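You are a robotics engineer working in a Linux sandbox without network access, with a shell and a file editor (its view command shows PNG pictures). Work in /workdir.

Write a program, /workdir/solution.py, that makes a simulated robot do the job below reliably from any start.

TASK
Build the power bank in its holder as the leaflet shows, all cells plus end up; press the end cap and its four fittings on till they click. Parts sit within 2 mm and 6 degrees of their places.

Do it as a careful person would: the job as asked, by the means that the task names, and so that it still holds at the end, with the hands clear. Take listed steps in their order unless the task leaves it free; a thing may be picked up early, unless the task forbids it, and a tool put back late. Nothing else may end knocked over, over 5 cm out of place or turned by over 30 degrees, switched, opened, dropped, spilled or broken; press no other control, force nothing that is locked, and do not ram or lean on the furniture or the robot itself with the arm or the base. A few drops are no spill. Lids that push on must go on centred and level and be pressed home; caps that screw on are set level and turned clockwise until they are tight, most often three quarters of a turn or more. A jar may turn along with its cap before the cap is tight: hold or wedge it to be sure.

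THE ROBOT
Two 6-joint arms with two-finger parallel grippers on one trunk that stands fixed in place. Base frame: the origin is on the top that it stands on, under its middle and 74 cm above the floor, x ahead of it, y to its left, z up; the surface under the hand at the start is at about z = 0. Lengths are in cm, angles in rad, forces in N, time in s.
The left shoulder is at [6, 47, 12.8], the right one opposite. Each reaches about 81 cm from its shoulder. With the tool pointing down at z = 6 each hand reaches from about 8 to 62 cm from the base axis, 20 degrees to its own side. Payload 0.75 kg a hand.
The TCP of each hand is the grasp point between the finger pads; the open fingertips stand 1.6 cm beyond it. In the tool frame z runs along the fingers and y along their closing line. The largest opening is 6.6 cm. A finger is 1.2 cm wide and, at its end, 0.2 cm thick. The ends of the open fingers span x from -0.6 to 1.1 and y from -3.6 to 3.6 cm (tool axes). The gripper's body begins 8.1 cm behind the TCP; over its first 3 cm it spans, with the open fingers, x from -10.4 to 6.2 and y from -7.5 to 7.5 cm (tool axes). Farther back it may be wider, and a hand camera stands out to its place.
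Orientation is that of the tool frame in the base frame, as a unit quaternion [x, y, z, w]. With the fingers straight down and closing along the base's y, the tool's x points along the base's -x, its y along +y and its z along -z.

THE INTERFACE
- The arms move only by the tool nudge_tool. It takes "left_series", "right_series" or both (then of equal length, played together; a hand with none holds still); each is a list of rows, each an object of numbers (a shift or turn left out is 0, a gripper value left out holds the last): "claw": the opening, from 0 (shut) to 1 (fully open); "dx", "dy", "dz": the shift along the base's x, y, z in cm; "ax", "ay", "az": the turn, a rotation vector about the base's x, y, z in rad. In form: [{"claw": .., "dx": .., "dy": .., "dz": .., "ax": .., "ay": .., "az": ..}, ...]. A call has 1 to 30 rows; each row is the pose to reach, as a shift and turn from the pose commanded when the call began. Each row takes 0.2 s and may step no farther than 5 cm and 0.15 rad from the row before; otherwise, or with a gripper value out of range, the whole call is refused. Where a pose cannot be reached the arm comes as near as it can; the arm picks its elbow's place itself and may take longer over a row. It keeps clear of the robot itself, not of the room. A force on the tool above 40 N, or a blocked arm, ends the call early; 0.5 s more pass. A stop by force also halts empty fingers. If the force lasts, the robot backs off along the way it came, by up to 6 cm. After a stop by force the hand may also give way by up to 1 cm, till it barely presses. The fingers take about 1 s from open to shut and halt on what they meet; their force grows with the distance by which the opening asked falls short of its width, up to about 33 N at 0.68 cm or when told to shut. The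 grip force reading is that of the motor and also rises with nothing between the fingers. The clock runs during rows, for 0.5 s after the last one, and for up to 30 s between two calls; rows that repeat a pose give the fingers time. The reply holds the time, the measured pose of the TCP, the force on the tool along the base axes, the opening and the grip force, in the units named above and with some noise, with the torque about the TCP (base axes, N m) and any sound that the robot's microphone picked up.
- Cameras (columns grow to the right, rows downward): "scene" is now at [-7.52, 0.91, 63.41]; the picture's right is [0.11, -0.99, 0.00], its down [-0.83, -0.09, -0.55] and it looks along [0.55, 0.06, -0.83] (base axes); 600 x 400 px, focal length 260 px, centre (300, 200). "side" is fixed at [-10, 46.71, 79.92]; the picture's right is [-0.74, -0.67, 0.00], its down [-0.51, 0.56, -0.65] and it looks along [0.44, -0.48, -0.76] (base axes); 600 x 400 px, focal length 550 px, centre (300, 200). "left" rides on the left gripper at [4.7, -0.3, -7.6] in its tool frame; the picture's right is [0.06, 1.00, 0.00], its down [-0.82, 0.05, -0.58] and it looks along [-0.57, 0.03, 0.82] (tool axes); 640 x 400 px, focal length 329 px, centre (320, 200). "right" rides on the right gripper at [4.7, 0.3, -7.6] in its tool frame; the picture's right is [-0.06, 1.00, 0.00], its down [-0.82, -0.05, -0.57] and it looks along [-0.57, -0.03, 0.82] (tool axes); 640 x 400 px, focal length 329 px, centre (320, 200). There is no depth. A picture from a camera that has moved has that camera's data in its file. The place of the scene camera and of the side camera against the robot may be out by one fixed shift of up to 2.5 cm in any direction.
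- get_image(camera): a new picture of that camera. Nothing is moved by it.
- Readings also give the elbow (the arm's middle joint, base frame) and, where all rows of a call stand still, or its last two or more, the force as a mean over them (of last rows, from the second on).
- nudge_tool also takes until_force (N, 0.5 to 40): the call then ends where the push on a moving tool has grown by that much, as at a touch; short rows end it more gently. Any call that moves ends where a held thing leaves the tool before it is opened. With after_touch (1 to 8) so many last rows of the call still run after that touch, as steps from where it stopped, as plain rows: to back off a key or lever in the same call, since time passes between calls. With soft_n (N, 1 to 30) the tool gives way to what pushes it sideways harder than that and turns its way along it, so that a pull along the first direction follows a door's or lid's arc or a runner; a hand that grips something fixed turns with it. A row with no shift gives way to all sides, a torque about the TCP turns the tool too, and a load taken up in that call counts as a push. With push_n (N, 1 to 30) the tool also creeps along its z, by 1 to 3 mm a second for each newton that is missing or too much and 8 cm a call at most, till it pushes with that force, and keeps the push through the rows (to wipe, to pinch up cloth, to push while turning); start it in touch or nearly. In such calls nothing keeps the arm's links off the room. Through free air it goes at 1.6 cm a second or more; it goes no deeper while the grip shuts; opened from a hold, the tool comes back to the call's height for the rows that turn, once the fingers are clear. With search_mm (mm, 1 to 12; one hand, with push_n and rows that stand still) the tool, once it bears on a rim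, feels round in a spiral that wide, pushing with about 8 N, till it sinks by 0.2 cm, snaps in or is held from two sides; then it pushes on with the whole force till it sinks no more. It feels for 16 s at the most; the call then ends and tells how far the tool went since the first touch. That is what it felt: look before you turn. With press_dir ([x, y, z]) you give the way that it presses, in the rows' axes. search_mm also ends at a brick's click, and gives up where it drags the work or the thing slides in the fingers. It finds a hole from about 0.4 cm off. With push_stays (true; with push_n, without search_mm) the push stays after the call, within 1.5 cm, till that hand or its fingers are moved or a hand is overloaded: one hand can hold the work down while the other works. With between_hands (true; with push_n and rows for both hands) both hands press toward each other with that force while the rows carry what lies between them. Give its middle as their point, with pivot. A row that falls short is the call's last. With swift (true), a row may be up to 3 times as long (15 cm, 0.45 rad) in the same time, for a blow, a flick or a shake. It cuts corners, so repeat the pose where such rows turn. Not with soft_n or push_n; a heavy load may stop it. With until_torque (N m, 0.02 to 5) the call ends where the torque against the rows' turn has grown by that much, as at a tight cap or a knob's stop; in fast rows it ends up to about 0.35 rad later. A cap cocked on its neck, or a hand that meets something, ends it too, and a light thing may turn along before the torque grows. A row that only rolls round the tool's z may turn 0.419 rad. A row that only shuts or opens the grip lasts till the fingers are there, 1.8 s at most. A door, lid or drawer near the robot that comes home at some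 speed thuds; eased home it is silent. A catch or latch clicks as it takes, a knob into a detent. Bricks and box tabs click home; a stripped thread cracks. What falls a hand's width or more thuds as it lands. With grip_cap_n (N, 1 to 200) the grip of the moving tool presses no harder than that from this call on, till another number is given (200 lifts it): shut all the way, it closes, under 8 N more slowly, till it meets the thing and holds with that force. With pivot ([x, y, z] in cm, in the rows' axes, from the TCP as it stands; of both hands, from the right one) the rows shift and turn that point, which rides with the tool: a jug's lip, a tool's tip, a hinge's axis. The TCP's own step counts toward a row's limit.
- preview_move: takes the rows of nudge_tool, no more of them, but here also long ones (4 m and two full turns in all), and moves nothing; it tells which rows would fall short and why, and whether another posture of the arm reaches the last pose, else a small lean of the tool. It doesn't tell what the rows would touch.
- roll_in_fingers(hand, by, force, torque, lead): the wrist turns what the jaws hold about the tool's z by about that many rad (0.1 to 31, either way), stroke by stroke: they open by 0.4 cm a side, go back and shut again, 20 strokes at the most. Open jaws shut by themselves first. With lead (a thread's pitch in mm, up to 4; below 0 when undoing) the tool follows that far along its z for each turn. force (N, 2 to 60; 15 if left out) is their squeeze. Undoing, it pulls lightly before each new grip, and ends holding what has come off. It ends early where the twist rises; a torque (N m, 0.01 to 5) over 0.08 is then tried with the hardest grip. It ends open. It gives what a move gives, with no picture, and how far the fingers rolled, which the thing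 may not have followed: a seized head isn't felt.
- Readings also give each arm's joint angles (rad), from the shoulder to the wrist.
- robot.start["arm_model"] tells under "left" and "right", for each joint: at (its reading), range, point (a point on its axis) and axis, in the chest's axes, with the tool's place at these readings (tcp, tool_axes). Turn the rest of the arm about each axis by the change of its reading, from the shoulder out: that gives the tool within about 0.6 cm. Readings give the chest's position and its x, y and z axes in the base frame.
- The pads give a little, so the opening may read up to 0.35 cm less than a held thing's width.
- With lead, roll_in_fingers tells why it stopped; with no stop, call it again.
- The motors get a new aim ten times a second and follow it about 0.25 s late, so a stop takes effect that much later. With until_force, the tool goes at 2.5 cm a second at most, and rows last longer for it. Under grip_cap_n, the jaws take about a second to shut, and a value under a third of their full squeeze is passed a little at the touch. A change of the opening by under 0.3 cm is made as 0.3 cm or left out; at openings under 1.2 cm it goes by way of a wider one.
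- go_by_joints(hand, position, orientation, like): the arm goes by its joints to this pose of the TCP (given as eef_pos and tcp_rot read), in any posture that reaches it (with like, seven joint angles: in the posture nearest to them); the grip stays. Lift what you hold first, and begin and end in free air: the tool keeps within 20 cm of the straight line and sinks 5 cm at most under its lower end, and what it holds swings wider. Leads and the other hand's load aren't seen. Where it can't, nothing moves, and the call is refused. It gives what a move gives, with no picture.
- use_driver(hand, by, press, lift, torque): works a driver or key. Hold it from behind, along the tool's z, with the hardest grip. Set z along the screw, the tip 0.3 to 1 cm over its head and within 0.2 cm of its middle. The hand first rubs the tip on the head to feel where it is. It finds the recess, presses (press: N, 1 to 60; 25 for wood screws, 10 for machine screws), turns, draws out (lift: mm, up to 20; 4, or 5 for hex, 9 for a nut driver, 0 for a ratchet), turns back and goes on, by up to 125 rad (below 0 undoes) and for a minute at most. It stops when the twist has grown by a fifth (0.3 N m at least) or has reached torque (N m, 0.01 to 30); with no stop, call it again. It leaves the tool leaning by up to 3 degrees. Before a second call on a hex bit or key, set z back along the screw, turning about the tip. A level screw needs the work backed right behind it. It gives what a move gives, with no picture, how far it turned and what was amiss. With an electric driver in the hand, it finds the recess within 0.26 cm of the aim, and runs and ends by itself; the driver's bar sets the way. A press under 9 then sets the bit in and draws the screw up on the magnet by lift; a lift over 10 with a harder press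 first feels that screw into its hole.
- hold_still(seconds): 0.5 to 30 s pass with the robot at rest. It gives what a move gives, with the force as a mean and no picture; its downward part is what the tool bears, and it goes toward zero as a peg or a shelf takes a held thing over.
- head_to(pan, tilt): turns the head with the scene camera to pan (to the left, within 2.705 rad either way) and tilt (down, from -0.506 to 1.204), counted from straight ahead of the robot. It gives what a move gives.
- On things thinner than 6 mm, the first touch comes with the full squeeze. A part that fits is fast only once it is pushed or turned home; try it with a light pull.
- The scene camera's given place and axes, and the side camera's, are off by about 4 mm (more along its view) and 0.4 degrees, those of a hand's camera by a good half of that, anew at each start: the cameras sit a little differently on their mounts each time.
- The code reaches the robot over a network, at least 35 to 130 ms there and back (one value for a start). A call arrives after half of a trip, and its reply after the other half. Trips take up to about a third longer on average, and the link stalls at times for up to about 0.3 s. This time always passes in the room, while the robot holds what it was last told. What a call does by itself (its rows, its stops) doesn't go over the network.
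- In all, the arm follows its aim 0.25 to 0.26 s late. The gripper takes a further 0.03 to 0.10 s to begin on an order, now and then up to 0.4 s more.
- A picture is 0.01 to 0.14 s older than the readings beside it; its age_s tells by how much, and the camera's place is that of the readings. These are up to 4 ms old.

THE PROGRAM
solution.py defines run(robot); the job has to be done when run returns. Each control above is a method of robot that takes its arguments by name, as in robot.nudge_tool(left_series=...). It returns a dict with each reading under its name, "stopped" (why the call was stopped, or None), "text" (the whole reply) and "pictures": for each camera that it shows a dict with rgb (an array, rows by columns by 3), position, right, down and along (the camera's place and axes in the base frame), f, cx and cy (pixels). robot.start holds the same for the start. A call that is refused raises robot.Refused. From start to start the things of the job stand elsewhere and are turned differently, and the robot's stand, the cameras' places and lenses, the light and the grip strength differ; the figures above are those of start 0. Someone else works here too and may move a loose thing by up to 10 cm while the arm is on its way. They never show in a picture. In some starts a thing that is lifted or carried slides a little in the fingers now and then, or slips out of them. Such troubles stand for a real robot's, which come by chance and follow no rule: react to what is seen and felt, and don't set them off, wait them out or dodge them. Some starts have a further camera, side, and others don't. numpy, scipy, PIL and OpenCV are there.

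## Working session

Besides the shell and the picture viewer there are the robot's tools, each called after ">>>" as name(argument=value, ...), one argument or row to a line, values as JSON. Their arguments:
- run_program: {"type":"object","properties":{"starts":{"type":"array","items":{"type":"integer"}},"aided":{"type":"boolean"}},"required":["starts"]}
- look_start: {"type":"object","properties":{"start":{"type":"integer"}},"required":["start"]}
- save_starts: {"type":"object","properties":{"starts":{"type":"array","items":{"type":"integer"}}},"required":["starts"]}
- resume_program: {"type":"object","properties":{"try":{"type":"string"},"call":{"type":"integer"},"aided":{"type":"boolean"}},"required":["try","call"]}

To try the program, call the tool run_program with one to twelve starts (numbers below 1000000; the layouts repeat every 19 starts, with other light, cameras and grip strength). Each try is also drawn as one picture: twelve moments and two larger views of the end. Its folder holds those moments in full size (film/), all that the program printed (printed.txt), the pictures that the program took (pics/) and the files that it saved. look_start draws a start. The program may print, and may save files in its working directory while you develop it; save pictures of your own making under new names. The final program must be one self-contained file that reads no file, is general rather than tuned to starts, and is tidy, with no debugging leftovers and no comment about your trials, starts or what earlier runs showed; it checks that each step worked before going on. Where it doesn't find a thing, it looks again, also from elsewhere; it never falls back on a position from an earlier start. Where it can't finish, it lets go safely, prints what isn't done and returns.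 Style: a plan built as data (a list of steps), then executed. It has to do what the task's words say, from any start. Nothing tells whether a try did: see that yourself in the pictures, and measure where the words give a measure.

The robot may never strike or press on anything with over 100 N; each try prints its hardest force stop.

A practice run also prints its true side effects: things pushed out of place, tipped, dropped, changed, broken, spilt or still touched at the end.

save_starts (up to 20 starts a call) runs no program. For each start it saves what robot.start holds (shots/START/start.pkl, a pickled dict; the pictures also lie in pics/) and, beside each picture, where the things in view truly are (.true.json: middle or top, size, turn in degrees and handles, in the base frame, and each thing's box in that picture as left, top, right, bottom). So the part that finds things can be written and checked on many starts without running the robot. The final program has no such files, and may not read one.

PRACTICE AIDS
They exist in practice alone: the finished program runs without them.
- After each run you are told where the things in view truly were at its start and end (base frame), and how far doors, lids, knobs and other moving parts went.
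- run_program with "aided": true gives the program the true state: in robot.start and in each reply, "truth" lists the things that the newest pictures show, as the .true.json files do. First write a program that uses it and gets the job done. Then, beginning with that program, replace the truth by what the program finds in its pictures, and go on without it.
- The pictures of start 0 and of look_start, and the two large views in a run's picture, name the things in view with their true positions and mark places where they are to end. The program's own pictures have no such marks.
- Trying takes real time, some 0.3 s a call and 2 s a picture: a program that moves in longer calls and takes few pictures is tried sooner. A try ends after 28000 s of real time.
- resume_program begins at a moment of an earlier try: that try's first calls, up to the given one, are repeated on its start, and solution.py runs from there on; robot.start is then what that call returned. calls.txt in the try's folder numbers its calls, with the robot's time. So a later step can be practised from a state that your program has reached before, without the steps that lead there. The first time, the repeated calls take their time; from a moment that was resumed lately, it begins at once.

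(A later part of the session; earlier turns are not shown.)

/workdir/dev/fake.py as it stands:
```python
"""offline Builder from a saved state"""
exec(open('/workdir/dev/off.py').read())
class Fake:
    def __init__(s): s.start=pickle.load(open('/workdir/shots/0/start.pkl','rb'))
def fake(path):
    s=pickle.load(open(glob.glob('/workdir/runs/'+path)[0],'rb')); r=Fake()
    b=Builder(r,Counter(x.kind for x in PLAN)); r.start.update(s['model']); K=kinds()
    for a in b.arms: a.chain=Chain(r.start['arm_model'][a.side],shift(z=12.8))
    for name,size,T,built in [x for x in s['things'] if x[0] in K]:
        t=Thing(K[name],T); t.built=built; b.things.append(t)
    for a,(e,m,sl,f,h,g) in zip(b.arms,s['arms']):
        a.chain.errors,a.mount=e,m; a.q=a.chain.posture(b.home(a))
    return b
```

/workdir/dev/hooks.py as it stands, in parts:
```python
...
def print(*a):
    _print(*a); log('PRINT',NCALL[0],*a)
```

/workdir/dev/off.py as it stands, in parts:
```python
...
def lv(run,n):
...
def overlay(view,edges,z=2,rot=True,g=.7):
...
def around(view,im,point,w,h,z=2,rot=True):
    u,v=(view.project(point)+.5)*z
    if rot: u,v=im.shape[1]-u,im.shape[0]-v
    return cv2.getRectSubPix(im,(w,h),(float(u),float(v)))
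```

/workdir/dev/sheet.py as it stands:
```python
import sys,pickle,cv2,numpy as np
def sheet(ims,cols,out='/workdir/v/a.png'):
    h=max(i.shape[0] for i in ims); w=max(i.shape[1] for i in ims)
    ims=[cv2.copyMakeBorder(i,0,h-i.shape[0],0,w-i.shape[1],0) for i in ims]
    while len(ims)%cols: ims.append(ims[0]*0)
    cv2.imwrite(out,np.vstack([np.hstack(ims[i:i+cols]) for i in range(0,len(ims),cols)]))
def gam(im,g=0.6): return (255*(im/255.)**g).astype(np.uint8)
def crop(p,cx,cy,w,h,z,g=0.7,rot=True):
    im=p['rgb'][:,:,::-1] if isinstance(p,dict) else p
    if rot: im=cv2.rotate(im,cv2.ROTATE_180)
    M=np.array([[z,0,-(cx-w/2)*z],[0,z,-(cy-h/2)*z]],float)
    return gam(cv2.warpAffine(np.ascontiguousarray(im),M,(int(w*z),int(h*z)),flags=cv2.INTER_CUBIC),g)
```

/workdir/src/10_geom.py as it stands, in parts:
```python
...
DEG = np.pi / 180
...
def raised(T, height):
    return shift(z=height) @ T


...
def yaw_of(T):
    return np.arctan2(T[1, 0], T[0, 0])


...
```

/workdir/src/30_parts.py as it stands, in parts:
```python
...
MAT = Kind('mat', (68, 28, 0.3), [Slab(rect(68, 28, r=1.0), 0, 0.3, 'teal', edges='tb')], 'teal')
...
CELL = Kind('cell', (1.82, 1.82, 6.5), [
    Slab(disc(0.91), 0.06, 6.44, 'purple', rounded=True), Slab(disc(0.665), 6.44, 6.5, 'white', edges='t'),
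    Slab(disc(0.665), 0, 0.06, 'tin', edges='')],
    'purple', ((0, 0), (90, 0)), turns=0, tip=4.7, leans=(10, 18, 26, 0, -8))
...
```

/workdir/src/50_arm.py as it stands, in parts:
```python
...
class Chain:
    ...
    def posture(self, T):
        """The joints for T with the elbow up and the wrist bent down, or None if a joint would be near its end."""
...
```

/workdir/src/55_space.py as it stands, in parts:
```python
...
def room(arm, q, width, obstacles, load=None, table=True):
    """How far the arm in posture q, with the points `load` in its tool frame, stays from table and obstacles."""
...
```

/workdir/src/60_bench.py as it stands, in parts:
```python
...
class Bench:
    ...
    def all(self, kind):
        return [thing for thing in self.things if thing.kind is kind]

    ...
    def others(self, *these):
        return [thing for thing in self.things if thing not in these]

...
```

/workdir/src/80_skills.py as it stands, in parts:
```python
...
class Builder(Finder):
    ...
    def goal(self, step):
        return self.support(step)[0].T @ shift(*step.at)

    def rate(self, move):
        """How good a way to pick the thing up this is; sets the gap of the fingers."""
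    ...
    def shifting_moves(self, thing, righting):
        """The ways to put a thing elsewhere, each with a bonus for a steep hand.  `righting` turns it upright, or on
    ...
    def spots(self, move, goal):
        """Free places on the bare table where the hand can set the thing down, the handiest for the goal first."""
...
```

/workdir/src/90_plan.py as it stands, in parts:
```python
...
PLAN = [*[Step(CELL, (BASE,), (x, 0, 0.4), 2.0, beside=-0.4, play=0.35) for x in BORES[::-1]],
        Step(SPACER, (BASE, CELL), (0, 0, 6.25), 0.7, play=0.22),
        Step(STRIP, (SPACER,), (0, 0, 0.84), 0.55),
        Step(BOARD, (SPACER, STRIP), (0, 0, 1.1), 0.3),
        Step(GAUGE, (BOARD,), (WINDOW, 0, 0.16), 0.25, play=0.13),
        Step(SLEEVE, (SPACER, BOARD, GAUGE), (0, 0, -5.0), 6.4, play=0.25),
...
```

View /workdir/runs/039_start147/film.png

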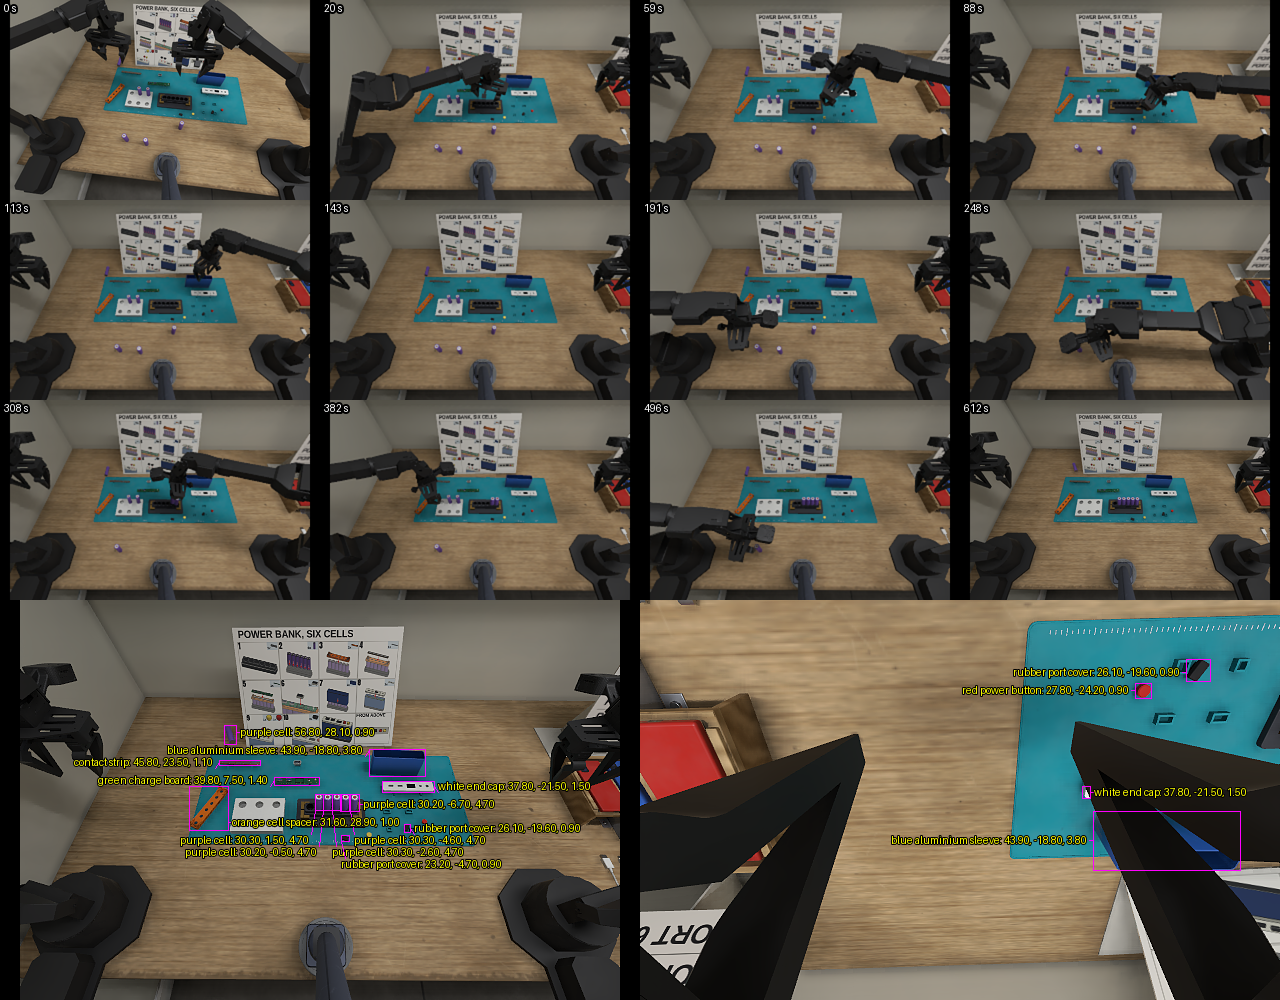

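```bash
cd /workdir && cat > dev/an48.py <<'EOF'
exec(open('/workdir/dev/off.py').read())
ims=[]
for n in (596,598,612,614):
    v=lv('039_start148',n); im=overlay(v,[],z=2); ims.append(around(v,im,np.array([38.2,3.6,0.6]),640,420))
cv2.imwrite('/workdir/v/b148.png',np.vstack([np.hstack(ims[:2]),np.hstack(ims[2:])]))
EOF
python3 dev/an48.py; cat > dev/an49.py <<'EOF'
exec(open('/workdir/dev/fake.py').read())
b=fake('039_start147/f418.pkl'); v=lv('039_start147',428); b.things=v.things
for t in b.things: print(t.kind.name,t.middle,'yaw %.0f'%(yaw_of(t.T)/DEG))
c=[t for t in b.all(CELL) if not t.built][0]; goal=b.goal(PLAN[5])
for righting in (True,False):
  for m,bonus in b.shifting_moves(c,righting):
    if m.arm.side=='right': continue
    T=c.T@m.hold; q=m.arm.chain.posture(T); q2=m.arm.chain.posture(raised(T,3.5))
    rooms={} if q is None else {t.kind.name:round(room(m.arm,q,m.span+.7,[t]),2) for t in b.others(c,*b.all(MAT)) if room(m.arm,q,m.span+.7,[t],table=False)<1}
    print(righting,T[:3,2],T[:3,0],q,q2 is not None,rooms,'%.2f'%b.rate(m), len(list(islice(b.spots(m,goal),3))) if b.rate(m)>-np.inf else '')
EOF
python3 dev/an49.py
```

```text
foot of the pole [0.  0.  3.8] yaw 0
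pole [-3.05  0.   34.87] yaw 0
mat [35.37 -1.24  0.45] yaw -90
leaflet [59.52  1.92 13.54] yaw -88
holder [30.15 -1.24  0.7 ] yaw -90
rack [29.17 16.18  1.05] yaw -91
base [30.08 -1.21  2.4 ] yaw -90
wall [83.47 -1.32 50.3 ] yaw -90
sleeve [ 43.69 -18.62   3.85] yaw -92
end cap [ 37.55 -21.3    1.63] yaw -90
red button [ 27.51 -23.89   0.89] yaw -6
port cover [ 25.82 -19.27   0.83] yaw -28
yellow lens [ 23.87 -10.07   0.91] yaw -6
cell [30.08 -4.34  4.81] yaw -90
port cover [23.04 -4.36  0.84] yaw -110
cell [30.09 -0.18  4.85] yaw -90
cell [30.08 -2.24  4.83] yaw -90
spacer [31.48 29.15  1.  ] yaw -26
board [39.63  7.71  1.47] yaw -88
cell [30.12 -6.42  4.83] yaw -90
cell [30.1   1.88  4.86] yaw -90
contact strip [45.59 23.7   1.2 ] yaw -92
gauge [45.6   7.69  1.32] yaw -90
cell [56.49 28.22  0.98] yaw -67
True [-0.46 -0.19 -0.87] [ 0.8   0.34 -0.5 ] None False {} -inf 
True [-0.65 -0.27 -0.71] [ 0.65  0.27 -0.71] None False {} -inf 
True [-0.8  -0.34 -0.5 ] [ 0.46  0.19 -0.87] None False {} -inf 
True [-0.8  -0.34 -0.5 ] [-0.46 -0.19  0.87] None False {} -inf 
True [-0.65 -0.27 -0.71] [-0.65 -0.27  0.71] None False {} -inf 
True [-0.46 -0.19 -0.87] [-0.8  -0.34  0.5 ] None False {} -inf 
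False [ 0.8   0.34 -0.5 ] [0.46 0.19 0.87] [ 0.65  0.63  1.78 -1.51  0.85 -0.78] True {'leaflet': np.float64(-3.1), 'contact strip': np.float64(-3.1)} -inf 
False [ 0.65  0.27 -0.71] [0.65 0.27 0.71] [ 0.58  0.57  1.7  -1.07  0.72 -1.23] True {'leaflet': np.float64(-0.61)} -inf 
False [ 0.46  0.19 -0.87] [0.8  0.34 0.5 ] [ 0.5   0.57  1.56 -0.56  0.77 -1.73] True {'leaflet': np.float64(-0.69)} -inf 
False [ 0.24  0.1  -0.97] [0.89 0.37 0.26] [ 0.42  0.63  1.36 -0.19  0.99 -2.09] True {'leaflet': np.float64(-1.46)} -inf 
False [-0.  0. -1.] [ 0.92  0.39 -0.  ] [ 0.35  0.75  1.1   0.04  1.29 -2.28] True {'leaflet': np.float64(-1.22)} -inf 
False [-0.24 -0.1  -0.97] [ 0.89  0.37 -0.26] [ 0.28  0.96  0.73  0.2   1.65 -2.35] True {'leaflet': np.float64(-0.62)} -inf 
False [-0.46 -0.19 -0.87] [ 0.8   0.34 -0.5 ] None False {} -inf 
False [-0.65 -0.27 -0.71] [ 0.65  0.27 -0.71] None False {} -inf 
False [-0.8  -0.34 -0.5 ] [ 0.46  0.19 -0.87] None False {} -inf 
False [-0.8  -0.34 -0.5 ] [-0.46 -0.19  0.87] None False {} -inf 
False [-0.65 -0.27 -0.71] [-0.65 -0.27  0.71] None False {} -inf 
False [-0.46 -0.19 -0.87] [-0.8  -0.34  0.5 ] None False {} -inf 
False [-0.24 -0.1  -0.97] [-0.89 -0.37  0.26] [0.27 1.   0.65 0.2  1.69 0.79] False {'leaflet': np.float64(0.1)} -inf 
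False [-0.  0. -1.] [-0.92 -0.39 -0.  ] [0.34 0.78 1.05 0.04 1.31 0.85] True {'leaflet': np.float64(-1.88)} -inf 
False [ 0.24  0.1  -0.97] [-0.89 -0.37 -0.26] [ 0.41  0.65  1.32 -0.19  1.    1.03] True {'leaflet': np.float64(-1.55)} -inf 
False [ 0.46  0.19 -0.87] [-0.8  -0.34 -0.5 ] [ 0.49  0.57  1.53 -0.55  0.79  1.37] True {'leaflet': np.float64(-0.92)} -inf 
False [ 0.65  0.27 -0.71] [-0.65 -0.27 -0.71] [ 0.57  0.56  1.68 -1.05  0.73  1.87] True {'leaflet': np.float64(-0.74)} -inf 
False [ 0.8   0.34 -0.5 ] [-0.46 -0.19 -0.87] [ 0.64  0.62  1.77 -1.49  0.85  2.33] True {'leaflet': np.float64(-0.42), 'contact strip': np.float64(-1.36)} -inf 
```

View /workdir/v/b148.png

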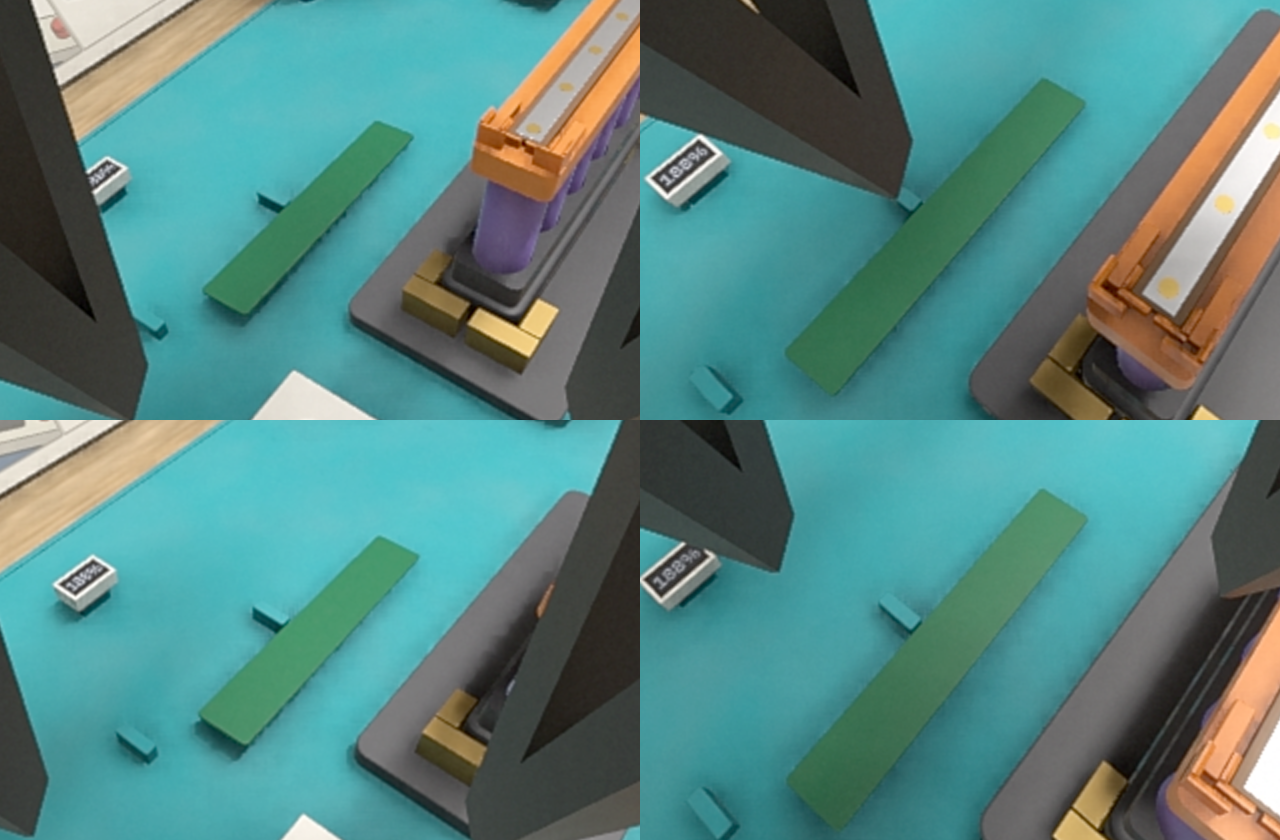

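```bash
cd /workdir
cat src/20_solid.py; sed -n '/^class Edges/,/^def pooled/p' src/40_fit.py | head -120; sed -n '/def tool_pose/,/^$/p;/^def spin/,/^$/p;/^def flat/,/^$/p' src/10_geom.py; sed -n '60,100p' dev/dry.py
```

```text
# ---------------------------------------------------------------- shapes

COLOUR = dict(
    wood=(.70, .57, .40), teal=(.12, .58, .63), steel=(.27, .27, .29), base=(.20, .20, .21),
    bore=(.03, .03, .03), brass=(.72, .57, .25), white=(.85, .85, .85), grey=(.45, .45, .45),
    purple=(.45, .30, .68), orange=(.85, .47, .17), green=(.13, .38, .22), blue=(.12, .28, .60),
    red=(.75, .15, .13), yellow=(.85, .75, .27), black=(.10, .10, .10), brown=(.45, .30, .20),
    tin=(.55, .55, .55), gold=(.62, .52, .25), navy=(.06, .12, .30))


def paint(name, light=1.0):
    """Red, green and blue of a colour in that light, and its number."""
    return (*(light * c for c in COLOUR[name]), list(COLOUR).index(name))


def disc(r, x=0.0, y=0.0, n=24):
    a = np.arange(n) * 2 * np.pi / n
    return np.c_[np.cos(a), np.sin(a)] * r / np.cos(np.pi / n) ** (2 / 3) + (x, y)


def rect(w, h, x=0.0, y=0.0, r=0.0):
    quarters = []
    for k, (sx, sy) in enumerate(((1, 1), (-1, 1), (-1, -1), (1, -1))):
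        a = (k + np.linspace(0, 1, 5 if r else 1)) * np.pi / 2
        quarters.append(np.c_[np.cos(a), np.sin(a)] * r + (sx * (w / 2 - r) + x, sy * (h / 2 - r) + y))
    return np.vstack(quarters)


class Slab:
    """An outline with holes, drawn out from z0 to z1.  `edges` tells which of its edges are fitted:
    t(op), b(ottom), v(ertical), h(ole tops), f(eet of holes).  A rounded slab shows only its outline."""

    def __init__(self, outline, z0, z1, colour, holes=(), side=None, wall=None, edges='tbvhf', rounded=False):
        rings = [np.asarray(outline, float)] + [h[::-1] for h in holes]
        self.a = np.vstack(rings)
        self.e = np.vstack([np.roll(r, -1, 0) - r for r in rings])
        self.before = np.vstack([r - np.roll(r, 1, 0) for r in rings])
        self.in_hole = np.arange(len(self.a)) >= len(rings[0])
        self.z0, self.z1, self.edges = z0, z1, edges
        self.lo, self.hi = np.r_[self.a.min(0), z0], np.r_[self.a.max(0), z1]
        light = (0.85, 0.85, 0.85) if rounded else (1.0, 0.6, 0.48)
        self.paint = np.array([paint(c or colour, lit) for c, lit in zip((colour, side, wall), light)])

    def cast(self, o, d):
        """For rays from o along d: the indices of those that hit, their range and their colour."""
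        with np.errstate(divide='ignore', invalid='ignore'):
            t0, t1 = (self.lo - o) / d, (self.hi - o) / d
            leave = np.maximum(t0, t1).min(1)
            rays = np.flatnonzero((np.minimum(t0, t1).max(1) <= leave) & (leave > 0))
            if not len(rays):
                return rays, rays, np.zeros((0, 4))
            d = d[rays]
            w = self.a - o[:2]
            det = d[:, :1] * self.e[:, 1] - d[:, 1:2] * self.e[:, 0]
            t = (w[:, 0] * self.e[:, 1] - w[:, 1] * self.e[:, 0]) / det
            s = (w[:, 0] * d[:, 1:2] - w[:, 1] * d[:, :1]) / det
            crosses = (s >= 0) & (s < 1)
            z = o[2] + t * d[:, 2:]
            walls = np.where(crosses & (t > 0) & (z >= self.z0) & (z <= self.z1), t, np.inf)
            nearest = walls.argmin(1)
            reach, face = walls.min(1), 1 + self.in_hole[nearest]
            lid = ((self.z1 if o[2] > self.z1 else self.z0) - o[2]) / d[:, 2]
            on_lid = ((crosses & (t > lid[:, None])).sum(1) % 2 == 1) & (lid > 0) & (lid < reach)
        reach, face = np.where(on_lid, lid, reach), np.where(on_lid, 0, face)
        hit = np.isfinite(reach)
        return rays[hit], reach[hit], self.paint[face[hit]]

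    def samples(self, eye, pitch):
        """Points along the edges that may show from the eye, with their directions."""
        length = np.linalg.norm(self.e, axis=1)
        along = np.arange(pitch / 2, length.sum(), pitch)
        k = np.searchsorted(np.cumsum(length), along)
        part = (along - np.cumsum(length)[k]) / length[k] + 1
        xy, way = self.a[k] + self.e[k] * part[:, None], np.c_[unit(self.e[k]), np.zeros(len(k))]
        points, ways = [np.zeros((0, 3))], [np.zeros((0, 3))]
        for key, z, hole in (('t', self.z1, False), ('b', self.z0, False),
                             ('h', self.z1, True), ('f', self.z0, True)):
            if key in self.edges:
                pick = self.in_hole[k] == hole
                points.append(np.c_[xy[pick], np.full(pick.sum(), z)])
                ways.append(way[pick])
        if 'v' in self.edges:
            to_eye = eye[:2] - self.a
            faces = [e[:, 1] * to_eye[:, 0] - e[:, 0] * to_eye[:, 1] > 0 for e in (self.e, self.before)]
            z = np.arange(self.z0 + min(pitch, self.z1 - self.z0) / 2, self.z1, pitch)
            for corner in self.a[(faces[0] != faces[1]) & ~self.in_hole]:
                points.append(np.c_[np.tile(corner, (len(z), 1)), z])
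                ways.append(np.tile(EZ, (len(z), 1)))
        return np.vstack(points), np.vstack(ways)


class Body:
    """A shape at a pose."""

    def __init__(self, slabs, T):
        self.slabs, self.T = slabs, T

    @property
    def pos(self):
        return self.T[:3, 3]

    def cast(self, origin, dirs, reach, colour):
        """Updates range and colour of those rays that meet this body first."""
        o, d = apply(inv(self.T), origin), dirs @ self.T[:3, :3]
        for slab in self.slabs:
            rays, t, paint = slab.cast(o, d)
            first = t < reach[rays]
            reach[rays[first]], colour[rays[first]] = t[first], paint[first]

class Edges:
    """The edge points of a body that show in a view, each with the change of colour to expect across it."""

    def __init__(self, view, body, scene, spacing=4.0):
        self.view, self.body = view, body
        eye = apply(inv(body.T), view.pos)
        found = []
        for slab in body.slabs:
            near = np.linalg.norm(np.clip(eye, slab.lo, slab.hi) - eye)
            found.append(slab.samples(eye, spacing * max(near, 6) / view.f))
        self.p, self.way = (np.vstack(part) for part in zip(*found))
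        uv, normal, depth = self.project()
        self.keep(view.inside(uv, 4) & (depth > 2))
        uv, normal, depth = self.project()
        n = len(uv)
        probes = np.vstack([uv + normal * s for s in (-0.4, 0.4, -2.0, 2.0)])
        reach, colour = view.look(probes, scene if body in scene else [body, *scene])
        reach, colour = reach.reshape(4, n), colour.reshape(4, n, 4)
        shading, colour = colour[0, :, 3] == colour[1, :, 3], colour[..., :3]
        slack = 0.04 + 2.5 * depth / view.f + 0.25 * np.abs(self.way[:, 2])
        beyond = reach - depth
        shows = (beyond[:2].min(0) > -slack) & (np.abs(beyond[:2]).min(0) < slack) & (beyond.min(0) > -1.5)
        change, wide = colour[1] - colour[0], colour[3] - colour[2]
        alone = np.linalg.norm(change - wide, axis=1) < 0.4 * np.linalg.norm(change, axis=1)
        grey = change.mean(1, keepdims=True)
        hue = [c / (c.mean(1, keepdims=True) + 0.08) for c in colour[:2]]
        tinted = np.linalg.norm(np.diff(hue[1] - hue[0], axis=1), axis=1)[:, None] > 0.3
        self.tint = unit(np.where(tinted, change - 0.7 * grey, change))
        self.contrast = np.abs((change * self.tint).sum(1))
        self.trust = np.where(alone, 1.0, 0.25) * np.where(tinted[:, 0] | (np.abs(grey[:, 0]) > 0.3), 1.0, 0.6)
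        self.trust[shading] *= 0.25
        free = ~view.hand.at(view.hand.near, uv) if view.hand is not None else True
        self.keep(shows & free & (self.contrast > 0.05))

    def __len__(self):
        return len(self.p)

    def keep(self, which):
        for key in ('p', 'way', 'tint', 'contrast', 'trust'):
            if hasattr(self, key):
                setattr(self, key, getattr(self, key)[which])

    def project(self):
        to_view = inv(self.view.T) @ self.body.T
        p, way = apply(to_view, self.p), self.way @ to_view[:3, :3].T
        depth = np.maximum(p[:, 2:], 0.5)
        along = unit(way[:, :2] - p[:, :2] * way[:, 2:] / depth)
        return p[:, :2] / depth * self.view.f + self.view.centre, along[:, ::-1] * (1, -1), p[:, 2]

    def slopes(self, span):
        """Offsets across each edge point, and how strongly the picture changes there as expected."""
        uv, normal, _ = self.project()
        s = np.arange(-span - 2, span + 2.1, 0.5)
        line = uv[:, None] + normal[:, None] * s[:, None]
        aside = normal[:, None, ::-1] * (1, -1)
        profile = sum(self.view.sample(line + aside * k) for k in (-1.2, 0, 1.2)) / 3
        slope = gaussian_filter1d(np.einsum('nsc,nc->ns', profile, self.tint), 1.2, axis=1, order=1) * 2
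        level = gaussian_filter1d(profile.mean(2), 3.0, axis=1)
        return s, slope, slope / (0.012 + 0.05 * level + 0.06 * self.contrast[:, None])

    def measure(self, span):
        """Finds each point's edge in the picture: where it lies, and how sure that is."""
        uv, normal, _ = self.project()
        s, slope, strength = self.slopes(span)
        mid, left, right = slope[:, 1:-1], slope[:, :-2], slope[:, 2:]
        strength, s = strength[:, 1:-1], s[1:-1]
        score = np.where((mid > left) & (mid >= right) & (strength > 0.12),
                         np.minimum(np.abs(strength), 2.0) ** 0.7 * np.exp(-(s / span) ** 2), 0)
        row, best = np.arange(len(uv)), score.argmax(1)
        l, m, r = left[row, best], mid[row, best], right[row, best]
        offset = s[best] + np.clip(0.25 * (r - l) / np.maximum(2 * m - l - r, 1e-9), -0.25, 0.25)
        self.seen, self.normal = uv + normal * offset[:, None], normal
        self.sure = np.where(score[row, best] > 0, np.minimum(strength[row, best], 1.0), 0)

    def misfit(self):
        """The pixel errors, and their derivatives by a motion of the body in the camera's frame."""
        p = apply(inv(self.view.T) @ self.body.T, self.p)
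        xy = p[:, :2] / p[:, 2:]
        error = ((xy * self.view.f + self.view.centre - self.seen) * self.normal).sum(1)
        by_shift = np.c_[self.normal, -(xy * self.normal).sum(1)] * self.view.f / p[:, 2:]
        return error, np.c_[by_shift, np.cross(p, by_shift)]

    def agreement(self):
        """The share of the expected edges that the picture shows where they should be."""
        if not len(self):
            return 0.0
        self.measure(2.0)
        good = (np.abs(self.misfit()[0]) < 1.0) * np.minimum(self.sure * 3, 1)
        return float((good * self.trust).sum() / self.trust.sum())


def pooled(edges):
def spin(axis, angle):
    return pose(rot=turn(np.asarray(axis) * angle))

def flat(x, y, z, yaw=0.0):
    return shift(x, y, z) @ spin(EZ, yaw)

def tool_pose(point, heading, lean=0.0):
    """The tool with its camera looking toward `heading`, and its fingers leaning that way by `lean`."""
    return pose(point) @ spin(EZ, heading) @ spin(EY, np.pi - lean)

    for t in tr:
        k=NAMES.get(t['name'])
        if not k: continue
        if k is CELL and t['tilt']>45: T=put(k,t['centre'],t['yaw']*DEG+np.pi*rng.integers(2),k.rests[1])
        else: T=put(k,t['centre'],t['yaw']*DEG,k.rests[0],t['centre'][2]-k.size[2]/2)
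        b.things.append(Thing(k,T))
    for k in b.missing():
        while len(b.all(k))<b.wanted[k]:
            t=Thing(k,put(k,(rng.uniform(2,28),rng.uniform(-26,20)),rng.uniform(-3,3),k.rests[0]))
            if clear(b,t): b.things.append(t)
    for t in b.things[8:]:
        if rng.random()<perturb:
            T=t.T
            for _ in range(100):
                a=rng.uniform(0,7); c=t.middle[:2]*0+apply(T,(0,0,t.kind.size[2]/2))[:2]+rng.uniform(3,10)*np.array([np.cos(a),np.sin(a)])
                t.T=put(t.kind,c,yaw_of(T)+rng.normal()*(.3 if t.kind.turns==1 else 3),t.kind.rests[rng.integers(len(t.kind.rests))])
                if clear(b,t): break
                t.T=T
    return b
def print(*a): EV.append(' '.join(a).replace('; trying again',''))
if __name__=='__main__':
    for seed in range(int(sys.argv[1]),int(sys.argv[2])):
        b=scene(seed,float(sys.argv[3])); EV.clear(); t0=time.time(); res='ok'
        for i,step in enumerate(PLAN):
            try: b.do(step)
            except Trouble as e:
                res='FAIL %d %s '%(i,e)+str([(t.middle.round(1),round(tilt_of(t.T)/DEG),t.T[:2,2].round(1)) for t in b.all(step.kind) if not t.built]); break
        sys.stdout.write('%d L%d %.0fs %s | %s\n'%(seed,seed%19,time.time()-t0,res,'; '.join('%s%s'%(e,' x%d'%n if n>1 else '') for e,n in Counter(EV).items()))); sys.stdout.flush()
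```

```bash
cd /workdir && ls && wc -l src/*.py && cat dev/build.sh && diff -r src keep/src_039 && echo same
```

```text
dev
keep
pics
runs
shots
solution.py
src
start0
v
   116 src/10_geom.py
   110 src/20_solid.py
   144 src/30_parts.py
   259 src/40_fit.py
    49 src/45_hand.py
   234 src/50_arm.py
   101 src/55_space.py
   172 src/60_bench.py
   337 src/70_find.py
   436 src/80_skills.py
    25 src/90_plan.py
    14 src/95_run.py
  1997 total
#!/bin/sh
# usage: build.sh [extra files appended after src/*.py; a .pkl is embedded as STATE]  -> solution.py
cd /workdir
python3 - "$@" <<'P'
import glob,sys,base64
fs=sorted(glob.glob('src/*.py'))+sys.argv[1:]
def text(f): return 'STATE=%r'%base64.b64encode(open(f,'rb').read()) if f.endswith('.pkl') else open(f).read().strip('\n')
open('solution.py','w').write('\n\n\n'.join(map(text,fs))+'\n')
compile(open('solution.py').read(),'solution.py','exec')
P
same
```

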